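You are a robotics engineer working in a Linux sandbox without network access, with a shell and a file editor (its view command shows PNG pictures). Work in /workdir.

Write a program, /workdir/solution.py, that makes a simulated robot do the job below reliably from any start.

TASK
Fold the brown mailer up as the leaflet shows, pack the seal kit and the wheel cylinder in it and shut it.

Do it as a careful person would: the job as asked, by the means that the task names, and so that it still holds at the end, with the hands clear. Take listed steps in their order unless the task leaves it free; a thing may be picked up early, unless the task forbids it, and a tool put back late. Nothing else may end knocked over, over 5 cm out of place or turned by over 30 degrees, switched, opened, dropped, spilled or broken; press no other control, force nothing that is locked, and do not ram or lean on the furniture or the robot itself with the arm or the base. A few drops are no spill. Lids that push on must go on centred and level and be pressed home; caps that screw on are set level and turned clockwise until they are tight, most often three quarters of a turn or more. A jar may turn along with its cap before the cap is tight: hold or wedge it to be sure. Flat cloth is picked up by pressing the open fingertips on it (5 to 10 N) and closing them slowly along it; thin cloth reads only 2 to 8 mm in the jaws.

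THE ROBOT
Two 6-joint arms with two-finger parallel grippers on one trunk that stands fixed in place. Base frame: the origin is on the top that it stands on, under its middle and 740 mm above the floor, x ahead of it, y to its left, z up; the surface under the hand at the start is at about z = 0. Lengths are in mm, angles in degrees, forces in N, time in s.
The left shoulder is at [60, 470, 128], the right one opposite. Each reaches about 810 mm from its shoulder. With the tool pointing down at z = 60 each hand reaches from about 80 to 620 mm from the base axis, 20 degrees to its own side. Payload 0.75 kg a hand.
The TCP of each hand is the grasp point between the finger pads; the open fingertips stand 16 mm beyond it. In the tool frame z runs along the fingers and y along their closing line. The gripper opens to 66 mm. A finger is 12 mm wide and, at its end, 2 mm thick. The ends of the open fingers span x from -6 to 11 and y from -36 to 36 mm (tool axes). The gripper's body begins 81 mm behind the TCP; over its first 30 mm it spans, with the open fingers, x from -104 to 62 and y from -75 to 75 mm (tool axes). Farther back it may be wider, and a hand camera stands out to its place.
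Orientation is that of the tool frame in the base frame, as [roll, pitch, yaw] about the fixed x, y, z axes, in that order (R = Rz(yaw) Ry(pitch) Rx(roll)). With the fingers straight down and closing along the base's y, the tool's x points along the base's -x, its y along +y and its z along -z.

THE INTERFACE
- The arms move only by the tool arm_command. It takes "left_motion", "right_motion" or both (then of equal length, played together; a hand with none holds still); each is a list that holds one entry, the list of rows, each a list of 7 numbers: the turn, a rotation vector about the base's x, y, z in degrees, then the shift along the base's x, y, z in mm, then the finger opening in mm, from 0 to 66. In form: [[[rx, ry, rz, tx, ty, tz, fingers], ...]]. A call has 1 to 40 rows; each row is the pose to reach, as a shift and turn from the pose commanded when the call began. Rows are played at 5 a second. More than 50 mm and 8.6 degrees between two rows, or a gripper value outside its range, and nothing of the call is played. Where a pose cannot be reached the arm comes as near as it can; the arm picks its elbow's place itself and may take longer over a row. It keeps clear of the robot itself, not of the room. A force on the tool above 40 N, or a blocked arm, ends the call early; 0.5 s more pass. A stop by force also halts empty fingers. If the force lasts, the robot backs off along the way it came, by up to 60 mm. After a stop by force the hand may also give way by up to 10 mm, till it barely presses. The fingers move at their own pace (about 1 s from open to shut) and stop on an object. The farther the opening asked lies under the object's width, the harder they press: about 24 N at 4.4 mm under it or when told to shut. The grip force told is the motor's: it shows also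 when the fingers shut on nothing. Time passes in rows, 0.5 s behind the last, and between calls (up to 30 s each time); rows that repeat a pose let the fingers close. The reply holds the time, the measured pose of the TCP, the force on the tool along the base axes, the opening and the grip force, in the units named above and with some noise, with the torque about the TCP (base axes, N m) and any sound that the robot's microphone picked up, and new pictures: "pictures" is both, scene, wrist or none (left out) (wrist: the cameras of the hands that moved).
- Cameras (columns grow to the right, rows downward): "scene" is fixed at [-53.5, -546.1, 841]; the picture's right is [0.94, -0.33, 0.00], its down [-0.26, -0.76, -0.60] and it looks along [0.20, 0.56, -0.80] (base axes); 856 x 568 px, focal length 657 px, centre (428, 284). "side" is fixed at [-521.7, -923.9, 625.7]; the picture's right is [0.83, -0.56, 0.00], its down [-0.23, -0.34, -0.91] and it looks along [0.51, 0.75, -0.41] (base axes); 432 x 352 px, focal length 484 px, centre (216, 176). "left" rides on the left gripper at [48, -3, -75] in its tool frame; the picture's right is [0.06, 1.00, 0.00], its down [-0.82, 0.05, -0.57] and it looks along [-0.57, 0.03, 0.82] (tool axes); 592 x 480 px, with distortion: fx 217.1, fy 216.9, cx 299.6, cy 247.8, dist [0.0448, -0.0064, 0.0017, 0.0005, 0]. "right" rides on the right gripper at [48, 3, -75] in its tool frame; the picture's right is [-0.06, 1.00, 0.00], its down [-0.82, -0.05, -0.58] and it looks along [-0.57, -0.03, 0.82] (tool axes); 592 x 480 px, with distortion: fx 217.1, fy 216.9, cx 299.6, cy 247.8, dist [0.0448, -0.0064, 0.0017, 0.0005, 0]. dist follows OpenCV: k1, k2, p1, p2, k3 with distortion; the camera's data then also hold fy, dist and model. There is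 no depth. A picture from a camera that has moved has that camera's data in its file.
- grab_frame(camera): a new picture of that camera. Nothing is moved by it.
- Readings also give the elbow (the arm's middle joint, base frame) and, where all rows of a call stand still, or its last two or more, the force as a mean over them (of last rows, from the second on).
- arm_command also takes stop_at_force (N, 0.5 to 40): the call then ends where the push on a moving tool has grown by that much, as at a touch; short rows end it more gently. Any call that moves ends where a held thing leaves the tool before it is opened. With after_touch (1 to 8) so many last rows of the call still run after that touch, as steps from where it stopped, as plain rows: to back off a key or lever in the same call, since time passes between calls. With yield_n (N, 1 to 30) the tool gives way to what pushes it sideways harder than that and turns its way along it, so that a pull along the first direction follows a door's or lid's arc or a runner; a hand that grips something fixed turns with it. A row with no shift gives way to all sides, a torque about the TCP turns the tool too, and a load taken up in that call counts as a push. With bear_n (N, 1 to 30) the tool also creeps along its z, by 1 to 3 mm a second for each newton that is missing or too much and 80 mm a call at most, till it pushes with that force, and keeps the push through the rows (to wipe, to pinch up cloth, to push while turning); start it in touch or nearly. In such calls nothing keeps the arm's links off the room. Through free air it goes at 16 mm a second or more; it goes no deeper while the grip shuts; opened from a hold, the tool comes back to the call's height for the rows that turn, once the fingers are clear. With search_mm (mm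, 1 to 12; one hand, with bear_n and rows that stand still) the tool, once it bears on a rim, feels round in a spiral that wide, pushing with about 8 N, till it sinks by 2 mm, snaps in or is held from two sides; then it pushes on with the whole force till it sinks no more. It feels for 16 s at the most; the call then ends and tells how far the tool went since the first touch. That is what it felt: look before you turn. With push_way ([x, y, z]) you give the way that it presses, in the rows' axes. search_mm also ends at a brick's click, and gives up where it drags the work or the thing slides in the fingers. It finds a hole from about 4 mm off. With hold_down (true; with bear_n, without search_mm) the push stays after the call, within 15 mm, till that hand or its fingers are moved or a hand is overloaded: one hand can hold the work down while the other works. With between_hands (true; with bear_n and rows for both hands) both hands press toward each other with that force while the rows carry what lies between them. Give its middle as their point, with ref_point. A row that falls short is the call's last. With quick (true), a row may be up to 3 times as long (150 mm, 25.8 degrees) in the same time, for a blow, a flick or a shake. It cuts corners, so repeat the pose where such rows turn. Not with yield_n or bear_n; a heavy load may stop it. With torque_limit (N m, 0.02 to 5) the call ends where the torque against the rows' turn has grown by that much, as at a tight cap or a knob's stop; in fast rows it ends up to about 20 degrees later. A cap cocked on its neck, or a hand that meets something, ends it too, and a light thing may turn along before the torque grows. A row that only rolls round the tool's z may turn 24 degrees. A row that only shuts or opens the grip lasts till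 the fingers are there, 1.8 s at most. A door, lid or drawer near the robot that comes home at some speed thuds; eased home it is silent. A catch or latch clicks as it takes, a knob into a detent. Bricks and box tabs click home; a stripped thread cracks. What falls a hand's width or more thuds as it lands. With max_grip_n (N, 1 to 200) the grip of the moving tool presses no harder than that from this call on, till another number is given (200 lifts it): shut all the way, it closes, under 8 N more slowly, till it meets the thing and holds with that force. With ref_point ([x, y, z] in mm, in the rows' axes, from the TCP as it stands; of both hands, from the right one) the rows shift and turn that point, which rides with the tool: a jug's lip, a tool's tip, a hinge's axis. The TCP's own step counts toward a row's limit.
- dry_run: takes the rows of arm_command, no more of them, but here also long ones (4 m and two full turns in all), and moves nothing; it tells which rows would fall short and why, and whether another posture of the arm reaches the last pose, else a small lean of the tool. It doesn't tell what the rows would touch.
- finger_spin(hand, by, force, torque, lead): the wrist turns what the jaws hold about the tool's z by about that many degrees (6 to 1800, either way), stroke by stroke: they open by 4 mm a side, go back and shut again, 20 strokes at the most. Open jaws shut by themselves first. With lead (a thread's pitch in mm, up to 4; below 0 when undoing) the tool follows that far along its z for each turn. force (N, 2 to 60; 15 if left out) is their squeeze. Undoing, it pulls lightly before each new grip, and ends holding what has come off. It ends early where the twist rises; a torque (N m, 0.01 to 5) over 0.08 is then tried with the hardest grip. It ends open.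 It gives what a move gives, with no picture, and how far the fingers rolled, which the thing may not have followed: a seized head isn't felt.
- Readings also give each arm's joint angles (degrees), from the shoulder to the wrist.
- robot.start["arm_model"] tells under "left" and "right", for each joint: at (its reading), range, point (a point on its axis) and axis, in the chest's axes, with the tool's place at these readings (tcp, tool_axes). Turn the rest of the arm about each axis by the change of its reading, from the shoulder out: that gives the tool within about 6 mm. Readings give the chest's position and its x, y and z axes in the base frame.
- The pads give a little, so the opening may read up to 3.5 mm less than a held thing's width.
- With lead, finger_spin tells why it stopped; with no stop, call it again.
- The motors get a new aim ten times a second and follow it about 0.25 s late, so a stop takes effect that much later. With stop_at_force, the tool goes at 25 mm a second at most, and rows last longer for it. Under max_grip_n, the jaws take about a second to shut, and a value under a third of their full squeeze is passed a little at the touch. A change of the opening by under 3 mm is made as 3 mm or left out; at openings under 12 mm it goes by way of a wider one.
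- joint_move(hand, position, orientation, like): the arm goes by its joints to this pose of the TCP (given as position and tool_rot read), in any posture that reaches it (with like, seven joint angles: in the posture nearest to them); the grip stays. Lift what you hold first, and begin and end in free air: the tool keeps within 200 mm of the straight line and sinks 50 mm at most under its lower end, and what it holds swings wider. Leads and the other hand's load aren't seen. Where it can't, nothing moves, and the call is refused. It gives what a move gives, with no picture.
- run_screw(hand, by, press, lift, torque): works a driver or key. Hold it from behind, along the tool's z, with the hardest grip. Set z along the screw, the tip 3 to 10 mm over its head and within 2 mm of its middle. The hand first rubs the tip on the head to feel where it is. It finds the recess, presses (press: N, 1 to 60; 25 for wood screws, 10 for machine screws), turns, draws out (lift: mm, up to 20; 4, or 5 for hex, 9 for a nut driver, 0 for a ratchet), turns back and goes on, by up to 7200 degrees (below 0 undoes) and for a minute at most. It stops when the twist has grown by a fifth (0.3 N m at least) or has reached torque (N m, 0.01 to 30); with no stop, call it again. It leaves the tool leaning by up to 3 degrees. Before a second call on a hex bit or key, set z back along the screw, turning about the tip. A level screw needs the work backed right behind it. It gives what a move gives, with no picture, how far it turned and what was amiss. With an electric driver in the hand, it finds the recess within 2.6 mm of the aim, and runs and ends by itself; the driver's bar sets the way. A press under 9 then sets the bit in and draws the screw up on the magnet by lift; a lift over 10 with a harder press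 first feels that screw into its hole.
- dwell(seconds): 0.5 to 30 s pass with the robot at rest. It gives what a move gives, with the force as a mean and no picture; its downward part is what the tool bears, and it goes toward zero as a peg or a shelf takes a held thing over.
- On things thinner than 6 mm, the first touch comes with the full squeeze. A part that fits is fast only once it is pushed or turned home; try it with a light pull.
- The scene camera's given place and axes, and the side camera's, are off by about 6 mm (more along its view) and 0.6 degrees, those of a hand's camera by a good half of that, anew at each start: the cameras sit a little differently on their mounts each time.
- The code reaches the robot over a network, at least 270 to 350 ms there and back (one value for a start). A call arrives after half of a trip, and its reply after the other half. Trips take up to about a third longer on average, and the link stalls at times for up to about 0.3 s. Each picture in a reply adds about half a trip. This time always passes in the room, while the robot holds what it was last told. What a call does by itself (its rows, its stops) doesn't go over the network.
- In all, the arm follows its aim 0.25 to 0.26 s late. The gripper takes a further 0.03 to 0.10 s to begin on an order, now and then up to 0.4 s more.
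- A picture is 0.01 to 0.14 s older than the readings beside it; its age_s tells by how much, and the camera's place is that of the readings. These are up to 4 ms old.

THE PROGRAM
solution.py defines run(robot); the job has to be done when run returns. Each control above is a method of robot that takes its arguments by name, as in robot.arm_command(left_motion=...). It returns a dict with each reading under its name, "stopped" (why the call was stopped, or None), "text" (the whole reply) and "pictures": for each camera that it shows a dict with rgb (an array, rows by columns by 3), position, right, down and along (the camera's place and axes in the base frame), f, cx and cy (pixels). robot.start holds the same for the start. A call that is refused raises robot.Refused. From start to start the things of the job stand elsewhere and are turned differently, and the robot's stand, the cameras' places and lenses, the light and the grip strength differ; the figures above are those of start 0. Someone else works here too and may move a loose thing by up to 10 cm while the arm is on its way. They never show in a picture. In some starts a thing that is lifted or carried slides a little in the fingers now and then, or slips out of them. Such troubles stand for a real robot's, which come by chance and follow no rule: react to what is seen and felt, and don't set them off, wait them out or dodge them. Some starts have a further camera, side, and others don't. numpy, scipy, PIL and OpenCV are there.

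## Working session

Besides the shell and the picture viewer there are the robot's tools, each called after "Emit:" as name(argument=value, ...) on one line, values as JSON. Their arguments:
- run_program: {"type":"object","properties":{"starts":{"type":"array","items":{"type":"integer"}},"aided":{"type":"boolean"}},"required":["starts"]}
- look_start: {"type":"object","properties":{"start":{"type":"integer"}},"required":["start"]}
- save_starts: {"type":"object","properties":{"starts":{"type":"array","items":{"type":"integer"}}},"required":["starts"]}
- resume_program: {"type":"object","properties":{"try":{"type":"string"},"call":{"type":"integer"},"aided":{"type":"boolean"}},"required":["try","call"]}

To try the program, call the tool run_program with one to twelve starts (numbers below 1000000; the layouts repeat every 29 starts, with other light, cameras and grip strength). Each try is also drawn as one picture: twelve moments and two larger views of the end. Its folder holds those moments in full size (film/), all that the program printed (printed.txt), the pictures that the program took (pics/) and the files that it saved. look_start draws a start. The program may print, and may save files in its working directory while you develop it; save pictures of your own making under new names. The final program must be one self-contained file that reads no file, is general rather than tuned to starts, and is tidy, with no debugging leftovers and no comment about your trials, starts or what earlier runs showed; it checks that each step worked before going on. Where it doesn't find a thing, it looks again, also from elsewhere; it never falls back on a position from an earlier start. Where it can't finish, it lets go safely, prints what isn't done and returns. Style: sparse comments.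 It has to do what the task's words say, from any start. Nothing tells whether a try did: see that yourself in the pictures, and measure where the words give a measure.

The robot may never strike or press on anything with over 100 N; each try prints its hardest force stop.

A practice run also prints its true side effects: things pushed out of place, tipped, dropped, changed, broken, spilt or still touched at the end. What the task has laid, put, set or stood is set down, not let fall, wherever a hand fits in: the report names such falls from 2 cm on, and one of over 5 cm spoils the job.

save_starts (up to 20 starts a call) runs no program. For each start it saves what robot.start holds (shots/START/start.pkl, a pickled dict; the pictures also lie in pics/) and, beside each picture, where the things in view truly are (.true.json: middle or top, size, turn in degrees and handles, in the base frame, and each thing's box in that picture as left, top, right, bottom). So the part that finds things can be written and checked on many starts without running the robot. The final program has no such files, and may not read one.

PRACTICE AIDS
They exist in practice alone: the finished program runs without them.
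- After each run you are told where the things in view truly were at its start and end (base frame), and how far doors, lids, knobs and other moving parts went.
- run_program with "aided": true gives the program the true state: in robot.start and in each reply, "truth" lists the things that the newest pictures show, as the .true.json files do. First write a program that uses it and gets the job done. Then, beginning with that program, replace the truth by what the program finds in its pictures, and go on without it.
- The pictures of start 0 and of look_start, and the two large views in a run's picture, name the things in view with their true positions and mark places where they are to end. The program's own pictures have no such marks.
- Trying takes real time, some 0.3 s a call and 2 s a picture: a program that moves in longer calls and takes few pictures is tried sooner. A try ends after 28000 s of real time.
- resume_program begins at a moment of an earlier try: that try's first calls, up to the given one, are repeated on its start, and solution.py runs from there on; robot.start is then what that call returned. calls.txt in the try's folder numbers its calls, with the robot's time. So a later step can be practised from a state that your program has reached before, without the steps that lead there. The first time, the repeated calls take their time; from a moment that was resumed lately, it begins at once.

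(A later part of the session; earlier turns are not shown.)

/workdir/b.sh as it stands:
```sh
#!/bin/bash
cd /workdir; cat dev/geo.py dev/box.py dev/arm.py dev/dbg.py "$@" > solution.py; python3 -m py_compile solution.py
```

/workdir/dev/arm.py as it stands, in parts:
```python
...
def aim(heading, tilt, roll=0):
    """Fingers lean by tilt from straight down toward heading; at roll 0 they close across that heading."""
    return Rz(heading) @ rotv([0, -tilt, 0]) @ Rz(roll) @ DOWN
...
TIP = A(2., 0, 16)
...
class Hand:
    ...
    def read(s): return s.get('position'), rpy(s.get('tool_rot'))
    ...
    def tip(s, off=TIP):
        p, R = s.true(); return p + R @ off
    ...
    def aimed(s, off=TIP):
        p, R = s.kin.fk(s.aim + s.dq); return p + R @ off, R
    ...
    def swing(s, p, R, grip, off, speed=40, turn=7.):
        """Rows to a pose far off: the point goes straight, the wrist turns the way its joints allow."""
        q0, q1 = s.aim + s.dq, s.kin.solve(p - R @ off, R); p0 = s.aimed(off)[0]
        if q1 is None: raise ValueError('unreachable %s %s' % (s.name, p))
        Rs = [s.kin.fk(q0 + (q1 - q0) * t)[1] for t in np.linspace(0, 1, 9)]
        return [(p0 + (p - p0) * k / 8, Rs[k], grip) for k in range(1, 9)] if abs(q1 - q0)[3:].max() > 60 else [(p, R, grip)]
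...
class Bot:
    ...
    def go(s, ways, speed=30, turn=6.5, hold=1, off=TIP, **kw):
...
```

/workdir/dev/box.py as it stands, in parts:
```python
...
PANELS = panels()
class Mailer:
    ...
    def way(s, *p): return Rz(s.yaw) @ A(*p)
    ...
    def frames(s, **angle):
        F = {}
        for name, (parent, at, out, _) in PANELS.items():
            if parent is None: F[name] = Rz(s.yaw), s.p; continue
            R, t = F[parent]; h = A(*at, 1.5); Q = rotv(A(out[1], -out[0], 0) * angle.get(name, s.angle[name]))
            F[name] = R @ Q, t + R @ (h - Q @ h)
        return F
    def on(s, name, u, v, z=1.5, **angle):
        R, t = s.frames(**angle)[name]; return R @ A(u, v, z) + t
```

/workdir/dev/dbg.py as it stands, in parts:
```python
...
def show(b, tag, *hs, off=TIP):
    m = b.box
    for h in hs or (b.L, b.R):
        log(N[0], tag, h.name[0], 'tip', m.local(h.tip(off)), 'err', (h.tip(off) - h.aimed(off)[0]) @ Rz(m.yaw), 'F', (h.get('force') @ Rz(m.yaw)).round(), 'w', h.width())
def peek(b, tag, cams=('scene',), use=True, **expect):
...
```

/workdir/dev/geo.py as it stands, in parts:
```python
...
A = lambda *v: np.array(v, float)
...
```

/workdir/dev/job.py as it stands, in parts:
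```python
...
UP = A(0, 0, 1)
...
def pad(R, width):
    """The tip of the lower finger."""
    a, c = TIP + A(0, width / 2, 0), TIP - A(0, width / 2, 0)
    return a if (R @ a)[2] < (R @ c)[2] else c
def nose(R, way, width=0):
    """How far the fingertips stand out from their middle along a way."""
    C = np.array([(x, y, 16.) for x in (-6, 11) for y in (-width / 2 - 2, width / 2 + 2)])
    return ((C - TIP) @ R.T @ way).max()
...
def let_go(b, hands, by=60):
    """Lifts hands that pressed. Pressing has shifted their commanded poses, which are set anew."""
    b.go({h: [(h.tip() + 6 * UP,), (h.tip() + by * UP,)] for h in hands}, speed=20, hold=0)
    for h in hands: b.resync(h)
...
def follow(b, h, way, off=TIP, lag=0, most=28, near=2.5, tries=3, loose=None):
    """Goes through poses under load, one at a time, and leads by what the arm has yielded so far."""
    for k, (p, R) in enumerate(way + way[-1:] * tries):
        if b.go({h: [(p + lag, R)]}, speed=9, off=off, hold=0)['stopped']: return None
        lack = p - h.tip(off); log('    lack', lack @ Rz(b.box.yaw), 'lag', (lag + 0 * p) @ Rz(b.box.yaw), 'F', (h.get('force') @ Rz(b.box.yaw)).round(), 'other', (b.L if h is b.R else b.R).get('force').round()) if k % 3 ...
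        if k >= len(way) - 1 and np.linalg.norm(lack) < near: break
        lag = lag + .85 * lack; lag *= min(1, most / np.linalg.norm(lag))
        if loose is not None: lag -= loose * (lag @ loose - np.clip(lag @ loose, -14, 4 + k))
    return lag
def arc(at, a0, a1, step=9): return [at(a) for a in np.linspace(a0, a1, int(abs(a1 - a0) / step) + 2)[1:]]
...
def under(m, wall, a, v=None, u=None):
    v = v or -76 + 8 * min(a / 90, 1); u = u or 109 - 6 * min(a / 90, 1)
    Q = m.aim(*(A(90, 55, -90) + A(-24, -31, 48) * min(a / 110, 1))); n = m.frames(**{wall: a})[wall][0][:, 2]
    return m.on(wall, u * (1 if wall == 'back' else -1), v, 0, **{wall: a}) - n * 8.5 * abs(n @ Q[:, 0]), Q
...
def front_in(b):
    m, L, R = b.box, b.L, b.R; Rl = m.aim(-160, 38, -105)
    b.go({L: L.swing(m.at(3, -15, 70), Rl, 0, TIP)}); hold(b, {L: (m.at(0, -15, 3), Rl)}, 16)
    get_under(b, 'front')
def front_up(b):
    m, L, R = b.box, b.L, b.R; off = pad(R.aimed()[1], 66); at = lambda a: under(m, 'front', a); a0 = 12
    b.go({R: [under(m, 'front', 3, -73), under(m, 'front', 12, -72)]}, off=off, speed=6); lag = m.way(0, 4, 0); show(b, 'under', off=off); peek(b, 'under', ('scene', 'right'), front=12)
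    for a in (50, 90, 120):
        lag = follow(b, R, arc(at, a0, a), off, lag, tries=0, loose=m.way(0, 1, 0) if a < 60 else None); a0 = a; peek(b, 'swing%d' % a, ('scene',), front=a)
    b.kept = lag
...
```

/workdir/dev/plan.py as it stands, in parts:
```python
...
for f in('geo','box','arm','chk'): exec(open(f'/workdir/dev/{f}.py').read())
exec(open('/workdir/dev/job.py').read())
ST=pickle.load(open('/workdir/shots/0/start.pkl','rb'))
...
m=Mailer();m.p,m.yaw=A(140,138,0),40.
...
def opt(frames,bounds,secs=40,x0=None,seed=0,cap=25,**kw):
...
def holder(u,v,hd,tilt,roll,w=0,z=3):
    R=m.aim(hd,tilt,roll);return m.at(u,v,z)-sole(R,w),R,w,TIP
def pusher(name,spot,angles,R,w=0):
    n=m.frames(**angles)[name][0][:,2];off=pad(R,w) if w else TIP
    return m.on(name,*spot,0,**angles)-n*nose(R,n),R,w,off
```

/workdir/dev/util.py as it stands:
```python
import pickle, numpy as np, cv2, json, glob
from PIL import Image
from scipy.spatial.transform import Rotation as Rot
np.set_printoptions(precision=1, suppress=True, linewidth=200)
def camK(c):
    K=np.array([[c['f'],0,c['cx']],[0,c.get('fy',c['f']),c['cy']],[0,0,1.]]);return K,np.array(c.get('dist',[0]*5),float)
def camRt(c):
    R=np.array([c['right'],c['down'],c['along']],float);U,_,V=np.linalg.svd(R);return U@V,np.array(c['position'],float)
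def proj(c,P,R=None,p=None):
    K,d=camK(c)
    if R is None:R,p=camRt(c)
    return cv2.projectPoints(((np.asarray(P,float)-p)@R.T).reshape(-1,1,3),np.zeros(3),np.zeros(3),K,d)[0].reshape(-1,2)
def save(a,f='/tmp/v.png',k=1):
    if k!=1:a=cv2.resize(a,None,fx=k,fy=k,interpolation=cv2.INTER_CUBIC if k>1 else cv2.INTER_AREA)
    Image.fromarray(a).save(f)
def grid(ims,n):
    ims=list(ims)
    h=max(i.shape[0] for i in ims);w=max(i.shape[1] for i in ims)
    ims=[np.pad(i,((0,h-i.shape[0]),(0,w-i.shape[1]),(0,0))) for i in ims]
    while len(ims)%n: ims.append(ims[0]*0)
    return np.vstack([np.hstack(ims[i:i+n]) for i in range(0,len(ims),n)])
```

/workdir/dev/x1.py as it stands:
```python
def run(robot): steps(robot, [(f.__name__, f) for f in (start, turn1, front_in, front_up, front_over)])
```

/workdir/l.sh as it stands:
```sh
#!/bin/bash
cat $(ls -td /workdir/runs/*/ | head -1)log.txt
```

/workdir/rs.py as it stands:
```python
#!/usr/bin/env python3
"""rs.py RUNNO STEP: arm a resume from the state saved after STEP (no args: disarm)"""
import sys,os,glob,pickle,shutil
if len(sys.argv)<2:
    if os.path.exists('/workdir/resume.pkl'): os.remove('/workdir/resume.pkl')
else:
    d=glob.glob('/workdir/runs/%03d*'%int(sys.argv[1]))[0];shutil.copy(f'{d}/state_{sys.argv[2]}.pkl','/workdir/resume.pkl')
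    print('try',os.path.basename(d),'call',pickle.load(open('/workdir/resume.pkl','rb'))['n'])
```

```bash
cd /workdir
cat > /tmp/a.py <<'E'
exec(open('/workdir/dev/plan.py').read())
def F(hv,h1,t1,r1):
    L=holder(0,hv,-160,38,-105);out=[]
    for a in(42,90,138):
        R=m.aim(h1,t1,r1);an=dict(front=a)
        out.append((an,dict(L=L,R=pusher('front',(-104,-45),an,R))))
    return out
opt(F,dict(hv=(-15,15),h1=(0,100),t1=(15,60),r1=(-180,180)),40)
E
cat > /tmp/b.py <<'E'
exec(open('/workdir/dev/plan.py').read())
def F(h1,t1,r1):
    L=holder(0,0,-160,38,-105);out=[]
    for a in(25,-30):
        R=m.aim(h1,t1,r1);an=dict(front=45,fearR=a);n=m.frames(**an)['fearR'][0][:,2]
        out.append((an,dict(L=L,R=(m.on('fearR',-85,-120,3,**an)+n*nose(R,-n),R,0,TIP))))
    return out
opt(F,dict(h1=(40,180),t1=(0,60),r1=(-180,180)),40)
E
export OMP_NUM_THREADS=1 OPENBLAS_NUM_THREADS=1; (python3 /tmp/a.py > /tmp/a.out 2>&1 & python3 /tmp/b.py > /tmp/b.out 2>&1; wait); cat /tmp/a.out /tmp/b.out
```

```text
9 hv=15 h1=95 t1=23 r1=137 | 0Rfbox:13(finger/front) 1Rfbox:14(finger/front) 2Lfbox:19(finger/front) 0Lbox:19(rail/back) 1Lbox:19(rail/back) 2Lbox:19(rail/back)
9 hv=15 h1=88 t1=19 r1=25 | 0Rfbox:14(finger/front) 1Rfbox:14(finger/front) 2hh:16(rail/rail) 1hh:17(rail/rail) 2Lfbox:19(finger/front) 0Lbox:19(rail/back)
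13 h1=171 t1=33 r1=88 | 0Lbox:18(rail/back) 1Lbox:18(rail/back) 0Rfbox:25(finger/fearR) 0Relbow:25(/) 1Rfbox:25(finger/fearR) 0Rwp:26(/)
13 h1=176 t1=30 r1=91 | 0Lbox:18(rail/back) 1Lbox:18(rail/back) 0Rfbox:25(finger/fearR) 1Rfbox:26(finger/fearR) 0Relbow:26(/) 0Rwp:26(/)
```

```bash
cd /workdir && python3 - <<'E'
s=open('dev/job.py').read()
a=s.index('def front_up(')
s=s[:a]+'''def face(m, name, u, v, R, inner=False):
    """Where the shut fingertips are when they touch a panel's outer (or inner) face, for each angle of its crease."""
    def at(a):
        n = m.frames(**{name: a})[name][0][:, 2] * (-1 if inner else 1); Q = R(a) if callable(R) else R
        return m.on(name, u, v, 3 * inner, **{name: a}) - n * nose(Q, n), Q
    return at
def front_up(b):
    m, L, R = b.box, b.L, b.R; off = pad(R.aimed()[1], 66); at = lambda a: under(m, 'front', a)
    b.go({R: [under(m, 'front', 3, -73), under(m, 'front', 12, -72)]}, off=off, speed=6)
    lag = follow(b, R, arc(at, 12, 48), off, m.way(0, 4, 6), tries=0, loose=m.way(0, 1, 0))
    follow(b, R, arc(at, 48, 92), off, lag, tries=0); peek(b, 'swing', ('scene',), front=95)
    b.go({R: arc(at, 92, 38) + [(m.at(-118, -110, 50),)]}, off=off); peek(b, 'free', ('right', 'scene'), front=48)
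def unset(b):
    m, R = b.box, b.R; at = face(m, 'fearR', -88, -122, m.aim(120, 25, 40), True); a = m.angle['fearR']
    b.go({R: R.swing(at(a + 25)[0] + 55 * UP, at(0)[1], 0, TIP)}); b.go({R: [at(a + 25)]}, speed=12)
    for to in (-15, -30, -45):
        follow(b, R, arc(at, a + 10, to, 14), tries=1, most=10); peek(b, 'unset%d' % to, ('scene', 'right'), use=False, fearR=to)
        b.go({R: arc(at, to, a + 15, 14)}); peek(b, 'back', ('scene', 'right'), use=False, fearR=0)
    b.go({R: [(R.tip() + 60 * UP,)]}); peek(b, 'free', ('right', 'scene'))
def front_over(b):
    m, L, R = b.box, b.L, b.R; at = face(m, 'front', -103, -48, m.aim(90, 20, 25)); a0 = m.angle['front']
    b.go({R: [(m.at(-125, -55, 95), at(0)[1]), (m.at(-125, -55, 35),)]}); lag = 0
    for a in (100, 135):
        lag = follow(b, R, arc(at, a0 - 10, a), TIP, lag, tries=1); a0 = a + 10; peek(b, 'swing%d' % a, ('scene', 'right'), use=False, front=a)
    let_go(b, [L], 50); b.go({L: [(m.at(90, 60, 120),)]}); peek(b, 'alone', ('scene',), use=False); show(b, 'alone', R); a0 = 135
    for a in (150, 165):
        lag = follow(b, R, arc(at, a0, a), TIP, lag, tries=1); a0 = a; peek(b, 'swing%d' % a, ('scene', 'right'), use=False, front=a)
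    b.go({R: arc(at, 165, 65) + [(m.at(-110, -60, 100),)]}); peek(b, 'free', ('right', 'scene'), front=82)
'''
s=s.replace("m.at(0, -15, 3)","m.at(0, 5, 3)").replace("m.at(3, -15, 70)","m.at(0, 5, 70)")
s=s.replace("if k % 3 == 0 or k >= len(way) - 1 else 0","if k >= len(way) - 1 else 0")
open('dev/job.py','w').write(s)
E
echo "def run(robot): steps(robot, [(f.__name__, f) for f in (start, turn1, front_in, front_up, unset, front_over)])" > dev/x1.py;./b.sh dev/job.py dev/x1.py; OWN=1 ./mock.py 0 | tail -19
```

```text
in rbox:4(finger/fearR)
swing rlow:9(rail/table) rbox:1(finger/front)
free 
unset-15 rbox:10(finger/fearR)
back 
unset-30 rbox:10(finger/fearR)
back 
unset-45 rbox:8(finger/fearR)
back 
free 
swing100 hh:18(rail/rail) rfix:-6(block/pole) rbox:0(finger/front)
swing135 hh:16(rail/rail) lbox:6(finger/front) rbox:6(finger/front)
alone hh:4(cam/rail) rbox:6(finger/front)
swing150 rbox:9(finger/front)
swing165 rbox:12(finger/front)
free rfix:13(block/pole)
mock ok
left [ 31. -23. 131.   4.  37.   2.] [ 64.   6. 140.  70.  68. 154.] maxstep [6. 4. 2. 4. 6. 5.]
right [  64.   10.   63.   11.   33. -140.] [ 82.  43. 116.  83.  81.  52.] maxstep [ 2.  6.  5. 10.  5. 10.]
```

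```bash
cd /workdir && sed -i "s/m.aim(90, 20, 25)/m.aim(90, 20, -170)/; s/m.aim(120, 25, 40)/m.aim(120, 25, -170)/; s/m.at(90, 60, 120)/m.at(100, 70, 90)/" dev/job.py && ./b.sh dev/job.py dev/x1.py; OWN=1 ./mock.py 0 | tail -17; ./rs.py 32 front_in
```

```text
free 
unset-15 rbox:10(finger/fearR)
back 
unset-30 rbox:10(finger/fearR)
back 
unset-45 rbox:10(finger/fearR)
back 
free 
swing100 rfix:16(tip/polefoot) rbox:-1(finger/front)
swing135 hh:21(rail/cam) lbox:6(finger/front) rbox:5(finger/front)
alone hh:3(cam/rail) rbox:5(finger/front)
swing150 rbox:8(finger/front)
swing165 rbox:10(finger/front)
free 
mock ok
left [ 27. -20. 131.   4.  37.   2.] [ 64.   6. 144.  70.  64. 154.] maxstep [7. 4. 3. 4. 5. 5.]
right [ 64.  10.  63.  11.  33. -34.] [ 82.  43. 116.  83.  81. 119.] maxstep [ 3.  6.  7. 10.  6. 10.]
try 032_start0 call 40
```

```bash
cd /workdir && sed -i "s/(h.tip() + by \* UP,)\] for h in hands/(h.tip() + 6 * UP - by * h.true()[1][:, 2],)] for h in hands/" dev/job.py && ./b.sh dev/job.py dev/x1.py; ./rs.py 28 turn1; OWN=1 ./mock.py 0 | grep -E "swing|alone|ok|FAIL"
```

```text
try 028_start0 call 15
swing rlow:9(rail/table) rbox:1(finger/front)
swing100 rfix:16(tip/polefoot) rbox:-1(finger/front)
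swing135 hh:21(rail/cam) lbox:6(finger/front) rbox:5(finger/front)
alone hh:18(rail/cam) rbox:5(finger/front)
swing150 rbox:8(finger/front)
swing165 rbox:10(finger/front)
mock ok
```

Emit:
resume_program(try="028_start0", call=15, aided=true)

```text
start 0: the program ran to its end; ended at 129 s after 79 calls; force stops 1, the hardest at 40 N; side effects: parcel is still touched; parcel front is still touched; picture: runs/033_start0/film.png
truly, at the start (base frame, mm): brown mailer middle [159.0, 145.0, 2.0], turned -79.0 degrees; seal kit middle [77.0, -302.0, 20.0], turned 164.0 degrees; brown mailer inside top [163.0, 146.0, 3.0], turned -79.0 degrees; wheel cylinder middle [104.0, -210.0, 25.0], turned 164.0 degrees; brown mailer right lid wing middle [341.0, 77.0, 2.0], turned to 0.0 degrees (shut 90.0, open 0.0); brown mailer right back ear middle [260.0, 55.0, 2.0], turned to 0.0 degrees (shut 90.0, open 0.0); brown mailer lid middle [322.0, 176.0, 2.0], turned to -0.0 degrees (shut 90.0, open 0.0); brown mailer tuck flap middle [399.0, 191.0, 2.0], turned to -0.0 degrees (shut 90.0, open 0.0); brown mailer back wall middle [241.0, 161.0, 2.0], turned to -0.0 degrees (shut 90.0, open 0.0); blue shorts middle [345.0, -374.0, 33.0], its own corners (two of the hem, then the upper outer ends) [[337.0, -426.0, 1.0], [454.0, -421.0, 1.0], [468.0, -313.0, 3.0], [319.0, -286.0, 3.0]], the middle of its top edge [424.0, -358.0, 1.0], 18% lying open; box leaflet middle [577.0, 127.0, 133.0], turned -96.0 degrees; brown mailer right outer wall middle [182.0, 26.0, 2.0], turned to -0.0 degrees (shut 90.0, open 0.0); brown mailer right wall top middle [188.0, -9.0, 2.0], turned to -0.0 degrees (shut 90.0, open 0.0); brown mailer right inner wall middle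 [195.0, -43.0, 2.0], turned to -0.0 degrees (shut 90.0, open 0.0); brown mailer left lid wing middle [303.0, 275.0, 2.0], turned to 0.0 degrees (shut 90.0, open 0.0); brown mailer left back ear middle [220.0, 266.0, 2.0], turned to 0.0 degrees (shut 90.0, open 0.0)
truly, at the end (base frame, mm): brown mailer middle [139.0, 133.0, 2.0], turned -53.0 degrees; seal kit middle [77.0, -302.0, 20.0], turned 164.0 degrees; brown mailer inside top [142.0, 135.0, 3.0], turned -53.0 degrees; wheel cylinder middle [104.0, -210.0, 25.0], turned 164.0 degrees; brown mailer right front ear middle [137.0, -2.0, 8.0], turned to 4.9 degrees (shut 90.0, open 0.0); brown mailer front wall middle [72.0, 83.0, 6.0], turned to 7.9 degrees (shut 90.0, open 0.0); brown mailer back wall middle [207.0, 183.0, 2.0], turned to 0.0 degrees (shut 90.0, open 0.0); brown mailer left outer wall middle [67.0, 230.0, 2.0], turned to 0.2 degrees (shut 90.0, open 0.0); brown mailer right outer wall middle [211.0, 36.0, 2.0], turned to 0.5 degrees (shut 90.0, open 0.0); brown mailer left back ear middle [141.0, 269.0, 2.0], turned to 0.2 degrees (shut 90.0, open 0.0); brown mailer right back ear middle [269.0, 96.0, 2.0], turned to 0.1 degrees (shut 90.0, open 0.0); brown mailer left front ear middle [9.0, 170.0, 6.0], turned to 0.2 degrees (shut 90.0, open 0.0); brown mailer lid middle [273.0, 232.0, 2.0], turned to -0.0 degrees (shut 90.0, open 0.0); brown mailer right wall top middle [233.0, 7.0, 2.0], turned to 0.5 degrees (shut 90.0, open 0.0); brown mailer left wall top middle [45.0, 259.0, 2.0], turned to -0.1 degrees (shut 90.0, open 0.0); brown mailer right inner wall middle [253.0, -21.0, 3.0], turned to -0.0 degrees (shut 90.0, open 0.0)
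truly, parts that move: brown mailer right lid wing turns from 90 (shut) to 0 (open) degrees: 0 at the start, 0 to 0.2 on the way, 0.2 at the end; brown mailer right back ear turns from 90 (shut) to 0 (open) degrees: 0 at the start, 0 to 0.2 on the way, 0.1 at the end; brown mailer lid turns from 90 (shut) to 0 (open) degrees: -0 at the start, -0.1 to -0 on the way, -0 at the end; brown mailer tuck flap turns from 90 (shut) to 0 (open) degrees: -0 at the start, -0 to -0 on the way, -0 at the end; brown mailer back wall turns from 90 (shut) to 0 (open) degrees: -0 at the start, -0 to 0.1 on the way, 0 at the end; brown mailer right outer wall turns from 90 (shut) to 0 (open) degrees: -0 at the start, -0 to 0.5 on the way, 0.5 at the end; brown mailer right wall top turns from 90 (shut) to 0 (open) degrees: -0 at the start, -0 to 0.7 on the way, 0.5 at the end; brown mailer right inner wall turns from 90 (shut) to 0 (open) degrees: -0 at the start, -0 to -0 on the way, -0 at the end
```

```bash
cd /workdir && ./l.sh
```

```text
== front_in
  hold l [-1.6 -3.7 -0.8] F [-3.2  9.1 25.1] [0.03, 0.18, -0.16]
21 before t 38.3 ([139.0, 133.0, 2.0], 39.0, 0) 
  touch r z 0.7 give 0.66 pen 4.1 F [ 3.3  4.1 15.8]
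27 butt r tip [ -81.5 -132.1    1.2] err [  3.5 -12.8   4.7] F [-19. -23.  14.] w 65.9
28 flip r tip [ -84.3 -112.3   28.5] err [ 0.7 -2.  -0.3] F [-0. -0. -7.] w 65.9
29 flip t 51.0 ([139.0, 133.0, 2.0], 39.0, 0) fearR=5
31 let t 53.2 ([139.0, 133.0, 2.0], 39.0, 0) fearR=5
  touch r z 0.2 give 0.65 pen 3.7 F [ 2.8 -0.8 13.5]
37 butt r tip [ -79.6 -121.5    2. ] err [ 5.4 -5.2  4.7] F [-10. -12.  10.] w 65.9
38 in r tip [-104.3 -101.8    2.6] err [ 3.7 -1.8  0.2] F [ 2. -1.  7.] w 65.9
39 in t 66.0 ([139.0, 132.0, 2.0], 39.0, 0) fearR=22
== front_up
    lack [-0.3  4.3  0.8] lag [ 1.   7.  17.5] F [ -0.  -8. -16.] other [-6.  3. 19.]
    lack [ 0.8 -4.6 -3.9] lag [1.9 0.3 0.8] F [-15.  -6.   2.] other [-5.  4. 20.]
51 swing t 80.2 ([135.0, 132.0, 2.0], 36.0, 0) front=97 fearR=23
54 free t 83.6 ([137.0, 132.0, 2.0], 37.0, 0) front=41 fearR=23
== unset
    lack [-1.2  1.  -0.2] lag [-0.3 -1.1  0.3] F [16.  7. -2.] other [-2.  3. 22.]
62 unset-15 t 95.4 ([137.0, 132.0, 2.0], 37.0, 0) front=34 fearR=-4
65 back t 98.3 ([137.0, 132.0, 2.0], 37.0, 0) front=38 fearR=6
    lack [-1.3  0.8 -1.8] lag [-2.4  0.5 -0.5] F [16.  6. -2.] other [-3.  4. 21.]
72 unset-30 t 104.9 ([137.0, 132.0, 2.0], 37.0, 0) front=21 fearR=-2
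75 back t 107.9 ([137.0, 132.0, 2.0], 37.0, 0) front=37 fearR=5
    lack [ 1.4 -0.5 -0.1] lag [-3.6  1.6 -0.7] F [ 5. -0.  7.] other [-3.  3. 20.]
83 unset-45 t 116.0 ([137.0, 132.0, 2.0], 37.0, 0) front=5
86 back t 119.2 ([137.0, 131.0, 2.0], 37.0, 0) front=22 fearR=5
89 free t 121.7 ([137.0, 131.0, 2.0], 37.0, 0) front=22 fearR=5
== front_over
91 >> stopped in row 4 (right hand): the force on the tool passed its limit at 40 N (the readings are from after the stop); the commanded pose is now the measured one
FAILED stop
94 failed t 127.0 ([139.0, 133.0, 2.0], 37.0, 0) front=8 fearR=5
```

```bash
cd /workdir
python3 - <<'E'
s=open('dev/job.py').read()
s=s.replace("arc(at, 48, 92)","arc(at, 48, 96)").replace("arc(at, 92, 38) + [(m.at(-118, -110, 50),)]","arc(at, 96, 40) + [(m.at(-122, -80, 35),), (m.at(-122, -100, 80),)]")
s=s.replace("for to in (-15, -30, -45):","for to in (-14,):")
s=s.replace("b.go({R: [(m.at(-125, -55, 95), at(0)[1]), (m.at(-125, -55, 35),)]})","b.go({R: [(m.at(-122, -60, 95), at(0)[1]), (m.at(-122, -60, 33),)]})")
open('dev/job.py','w').write(s)
E
./b.sh dev/job.py dev/x1.py; ./rs.py 33 front_in; OWN=1 ./mock.py 0 | grep -E "swing|alone|ok|FAIL"
```

```text
try 033_start0 call 39
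swing rlow:7(rail/table) rbox:1(finger/front)
swing100 rfix:18(tip/polefoot) rbox:-1(finger/front)
swing135 hh:22(rail/cam) lbox:7(finger/front) rbox:5(finger/front)
alone hh:18(rail/cam) rbox:5(finger/front)
swing150 rbox:8(finger/front)
swing165 rbox:10(finger/front)
mock ok
```

Emit:
resume_program(try="033_start0", call=39, aided=true)

```text
start 0: the program ran to its end; ended at 109 s after 35 calls; force stops 1, the hardest at 40 N; side effects: parcel is still touched; parcel front is still touched; picture: runs/034_start0/film.png
truly, at the start (base frame, mm): brown mailer middle [159.0, 145.0, 2.0], turned -79.0 degrees; seal kit middle [77.0, -302.0, 20.0], turned 164.0 degrees; brown mailer inside top [163.0, 146.0, 3.0], turned -79.0 degrees; wheel cylinder middle [104.0, -210.0, 25.0], turned 164.0 degrees; brown mailer right lid wing middle [341.0, 77.0, 2.0], turned to 0.0 degrees (shut 90.0, open 0.0); brown mailer right back ear middle [260.0, 55.0, 2.0], turned to 0.0 degrees (shut 90.0, open 0.0); brown mailer lid middle [322.0, 176.0, 2.0], turned to -0.0 degrees (shut 90.0, open 0.0); brown mailer tuck flap middle [399.0, 191.0, 2.0], turned to -0.0 degrees (shut 90.0, open 0.0); brown mailer back wall middle [241.0, 161.0, 2.0], turned to -0.0 degrees (shut 90.0, open 0.0); blue shorts middle [345.0, -374.0, 33.0], its own corners (two of the hem, then the upper outer ends) [[337.0, -426.0, 1.0], [454.0, -421.0, 1.0], [468.0, -313.0, 3.0], [319.0, -286.0, 3.0]], the middle of its top edge [424.0, -358.0, 1.0], 18% lying open; box leaflet middle [577.0, 127.0, 133.0], turned -96.0 degrees; brown mailer right outer wall middle [182.0, 26.0, 2.0], turned to -0.0 degrees (shut 90.0, open 0.0); brown mailer right wall top middle [188.0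, -9.0, 2.0], turned to -0.0 degrees (shut 90.0, open 0.0); brown mailer right inner wall middle [195.0, -43.0, 2.0], turned to -0.0 degrees (shut 90.0, open 0.0); brown mailer left lid wing middle [303.0, 275.0, 2.0], turned to 0.0 degrees (shut 90.0, open 0.0); brown mailer left back ear middle [220.0, 266.0, 2.0], turned to 0.0 degrees (shut 90.0, open 0.0)
truly, at the end (base frame, mm): brown mailer middle [138.0, 133.0, 2.0], turned -53.0 degrees; seal kit middle [77.0, -302.0, 20.0], turned 164.0 degrees; brown mailer inside top [141.0, 135.0, 3.0], turned -53.0 degrees; wheel cylinder middle [104.0, -210.0, 25.0], turned 164.0 degrees; brown mailer right front ear middle [144.0, 3.0, 25.0], turned to 5.2 degrees (shut 90.0, open 0.0); brown mailer back wall middle [206.0, 183.0, 2.0], turned to 0.0 degrees (shut 90.0, open 0.0); brown mailer front wall middle [78.0, 88.0, 24.0], turned to 44.1 degrees (shut 90.0, open 0.0); brown mailer left outer wall middle [66.0, 230.0, 2.0], turned to 0.1 degrees (shut 90.0, open 0.0); brown mailer right outer wall middle [210.0, 36.0, 2.0], turned to 0.7 degrees (shut 90.0, open 0.0); brown mailer left back ear middle [140.0, 268.0, 2.0], turned to 0.2 degrees (shut 90.0, open 0.0); brown mailer right back ear middle [269.0, 96.0, 2.0], turned to 0.1 degrees (shut 90.0, open 0.0); brown mailer left front ear middle [15.0, 175.0, 23.0], turned to 0.2 degrees (shut 90.0, open 0.0); brown mailer right wall top middle [232.0, 7.0, 2.0], turned to 0.6 degrees (shut 90.0, open 0.0); brown mailer lid middle [272.0, 232.0, 2.0], turned to -0.0 degrees (shut 90.0, open 0.0); brown mailer left wall top middle [45.0, 259.0, 2.0], turned to -0.1 degrees (shut 90.0, open 0.0); brown mailer right inner wall middle [253.0, -21.0, 3.0],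 turned to -0.0 degrees (shut 90.0, open 0.0)
truly, parts that move: brown mailer right lid wing turns from 90 (shut) to 0 (open) degrees: 0 at the start, 0 to 0.2 on the way, 0.2 at the end; brown mailer right back ear turns from 90 (shut) to 0 (open) degrees: 0 at the start, 0 to 0.2 on the way, 0.1 at the end; brown mailer lid turns from 90 (shut) to 0 (open) degrees: -0 at the start, -0.1 to -0 on the way, -0 at the end; brown mailer tuck flap turns from 90 (shut) to 0 (open) degrees: -0 at the start, -0 to -0 on the way, -0 at the end; brown mailer back wall turns from 90 (shut) to 0 (open) degrees: -0 at the start, -0 to 0.1 on the way, 0 at the end; brown mailer right outer wall turns from 90 (shut) to 0 (open) degrees: -0 at the start, -0.1 to 0.7 on the way, 0.7 at the end; brown mailer right wall top turns from 90 (shut) to 0 (open) degrees: -0 at the start, -0 to 0.8 on the way, 0.6 at the end; brown mailer right inner wall turns from 90 (shut) to 0 (open) degrees: -0 at the start, -0 to -0 on the way, -0 at the end
```

```bash
cd /workdir && ./l.sh
```

```text
== front_up
    lack [-0.7  4.8  1.1] lag [ 0.7  7.  16.8] F [ -0.  -9. -15.] other [-6.  4. 21.]
    lack [ 3.3 -2.8 -2.5] lag [ 3.1 -3.4 -1.9] F [-18.  -9.   5.] other [-3.  6. 22.]
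52 swing t 81.5 ([136.0, 132.0, 2.0], 36.0, 0) front=97 fearR=23
55 free t 85.1 ([137.0, 132.0, 2.0], 37.0, 0) front=42 fearR=22
== unset
    lack [-0.4  1.3 -1.1] lag [-1.8 -0.2  1. ] F [16.  8. -2.] other [-3.  4. 22.]
63 unset-14 t 97.0 ([137.0, 132.0, 2.0], 37.0, 0) front=36 fearR=-4
66 back t 99.8 ([137.0, 132.0, 2.0], 37.0, 0) front=40 fearR=5
69 free t 102.2 ([137.0, 132.0, 2.0], 37.0, 0) front=40 fearR=5
== front_over
71 >> stopped in row 4 (right hand): the force on the tool passed its limit at 40 N (the readings are from after the stop); the commanded pose is now the measured one
FAILED stop
74 failed t 107.8 ([138.0, 133.0, 2.0], 37.0, 0) front=44 fearR=5
```

```bash
cd /workdir && ./v.py w=480 failed free_scene; python3 - <<'E'
import pickle,glob
r,last=pickle.load(open(sorted(glob.glob('/workdir/runs/034*/0*failed_right.pkl'))[0],'rb'))
print(last['text'][:1500])
E
```

```text
time_s: 107.8
left_position: [152.1, 140.8, 21.9]
left_tool_rot: [140.3, -8.8, -38.3]
left_force: [-0.6, 3.4, 3.0]
left_torque: [0.02, -0.06, -0.02]
left_gripper_width: 0.0
left_gripper_force: 18.8
left_joint angles: [54.6, 6.3, 0.0, 138.8, 71.3, 37.7, 133.0]
left_elbow: [113.3, 395.1, 420.1]
right_position: [86.2, 21.5, 50.9]
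right_tool_rot: [178.9, -20.2, 133.0]
right_force: [1.1, 9.4, 2.7]
right_torque: [-0.35, 0.04, 0.13]
right_gripper_width: 0.0
right_gripper_force: 0.1
right_joint angles: [80.9, 24.3, 0.0, 93.2, 19.7, 50.5, 117.0]
right_elbow: [87.9, -294.0, 377.0]
right joints allow a turn about the tool's z of: [50.0, -290.0]
chest position: [-0.0, -0.2, 128.0]
chest axes: [[1.0, 0.0, 0.0], [0.0, 1.0, 0.0], [0.0, 0.0, 1.0]]
stops so far: 1, the hardest at 40 N
stopped in row 4 (right hand): the force on the tool passed its limit at 40 N (the readings are from after the stop); the commanded pose is now the measured one
```

View /tmp/v.png

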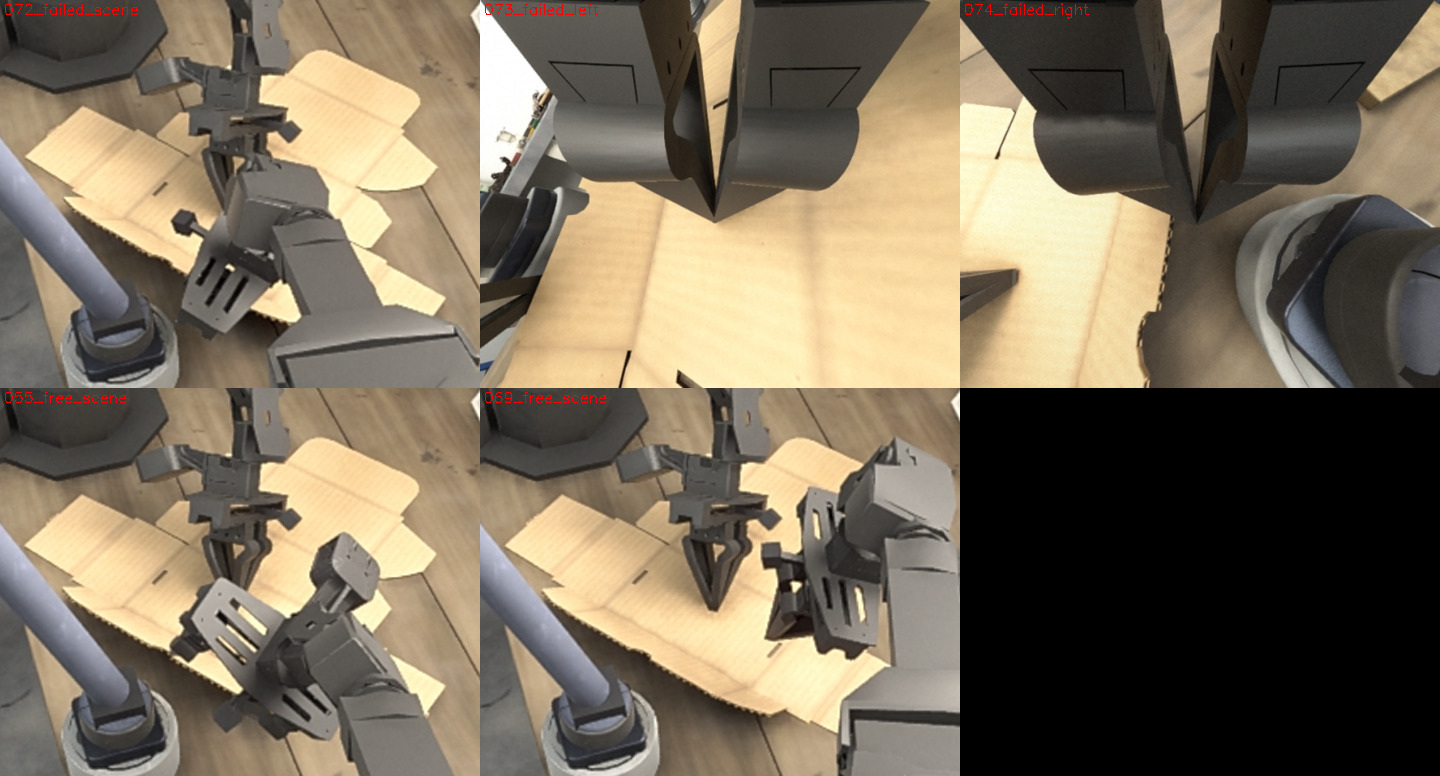

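```bash
cd /workdir
python3 - <<'E'
s=open('dev/job.py').read()
a=s.index('def face(');z=s.index('def front_up(')
s=s[:a]+'''FLANKS = np.array([(x, y * (2 + .44 * d), -d) for d in np.arange(0, 60, 1.) for x in (min(-8, -5 - .33 * d), max(9, 5 + .33 * d)) for y in (-1, 1)])
def face(m, name, u, v, R, inner=False):
    """Where the shut fingertips are when they bear on a panel's outer (or inner) face or on its edge, for each angle of its crease."""
    _, _, out, shape = PANELS[name]; rest = max(np.dot(shape, out)) - np.dot((u, v), out)
    def at(a):
        F = m.frames(**{name: a})[name][0]; n = F[:, 2] * (-1 if inner else 1); Q = R(a) if callable(R) else R; P = FLANKS @ Q.T
        return m.on(name, u, v, 3 * inner, **{name: a}) - n * (P @ n)[P @ F @ A(*out, 0) < rest].max(), Q
    return at
'''+s[z:]
s=s.replace("face(m, 'front', -103, -48, m.aim(90, 20, -170))","face(m, 'front', -100, -52, m.aim(72, 27, -160))")
s=s.replace("b.go({R: [(m.at(-122, -60, 95), at(0)[1]), (m.at(-122, -60, 33),)]})","p, Q = at(a0 - 10); b.go({R: [(p + m.way(-8, -10, 70), Q), (p + m.way(-8, -10, 0),), (p,)]}, speed=18); show(b, 'ready', R)")
open('dev/job.py','w').write(s)
E
./b.sh dev/job.py dev/x1.py; ./rs.py 34 unset; OWN=1 ./mock.py 0 | grep -E "swing|alone|ok|FAIL"; grep ready /tmp/mock/log.txt
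```

```text
try 034_start0 call 69
swing100 rwp:11(/) rfix:-2(finger/polefoot) rlow:11(block/table) rbox:-0(finger/front)
swing135 lbox:8(finger/front) rbox:6(finger/front)
alone hh:24(rail/cam) rbox:6(finger/front)
swing150 rbox:8(finger/front)
swing165 rbox:10(finger/front)
mock ok
70 ready r tip [-125.   -52.   -29.5] err [0. 0. 0.] F [-0.  1. -8.] w 0.0
```

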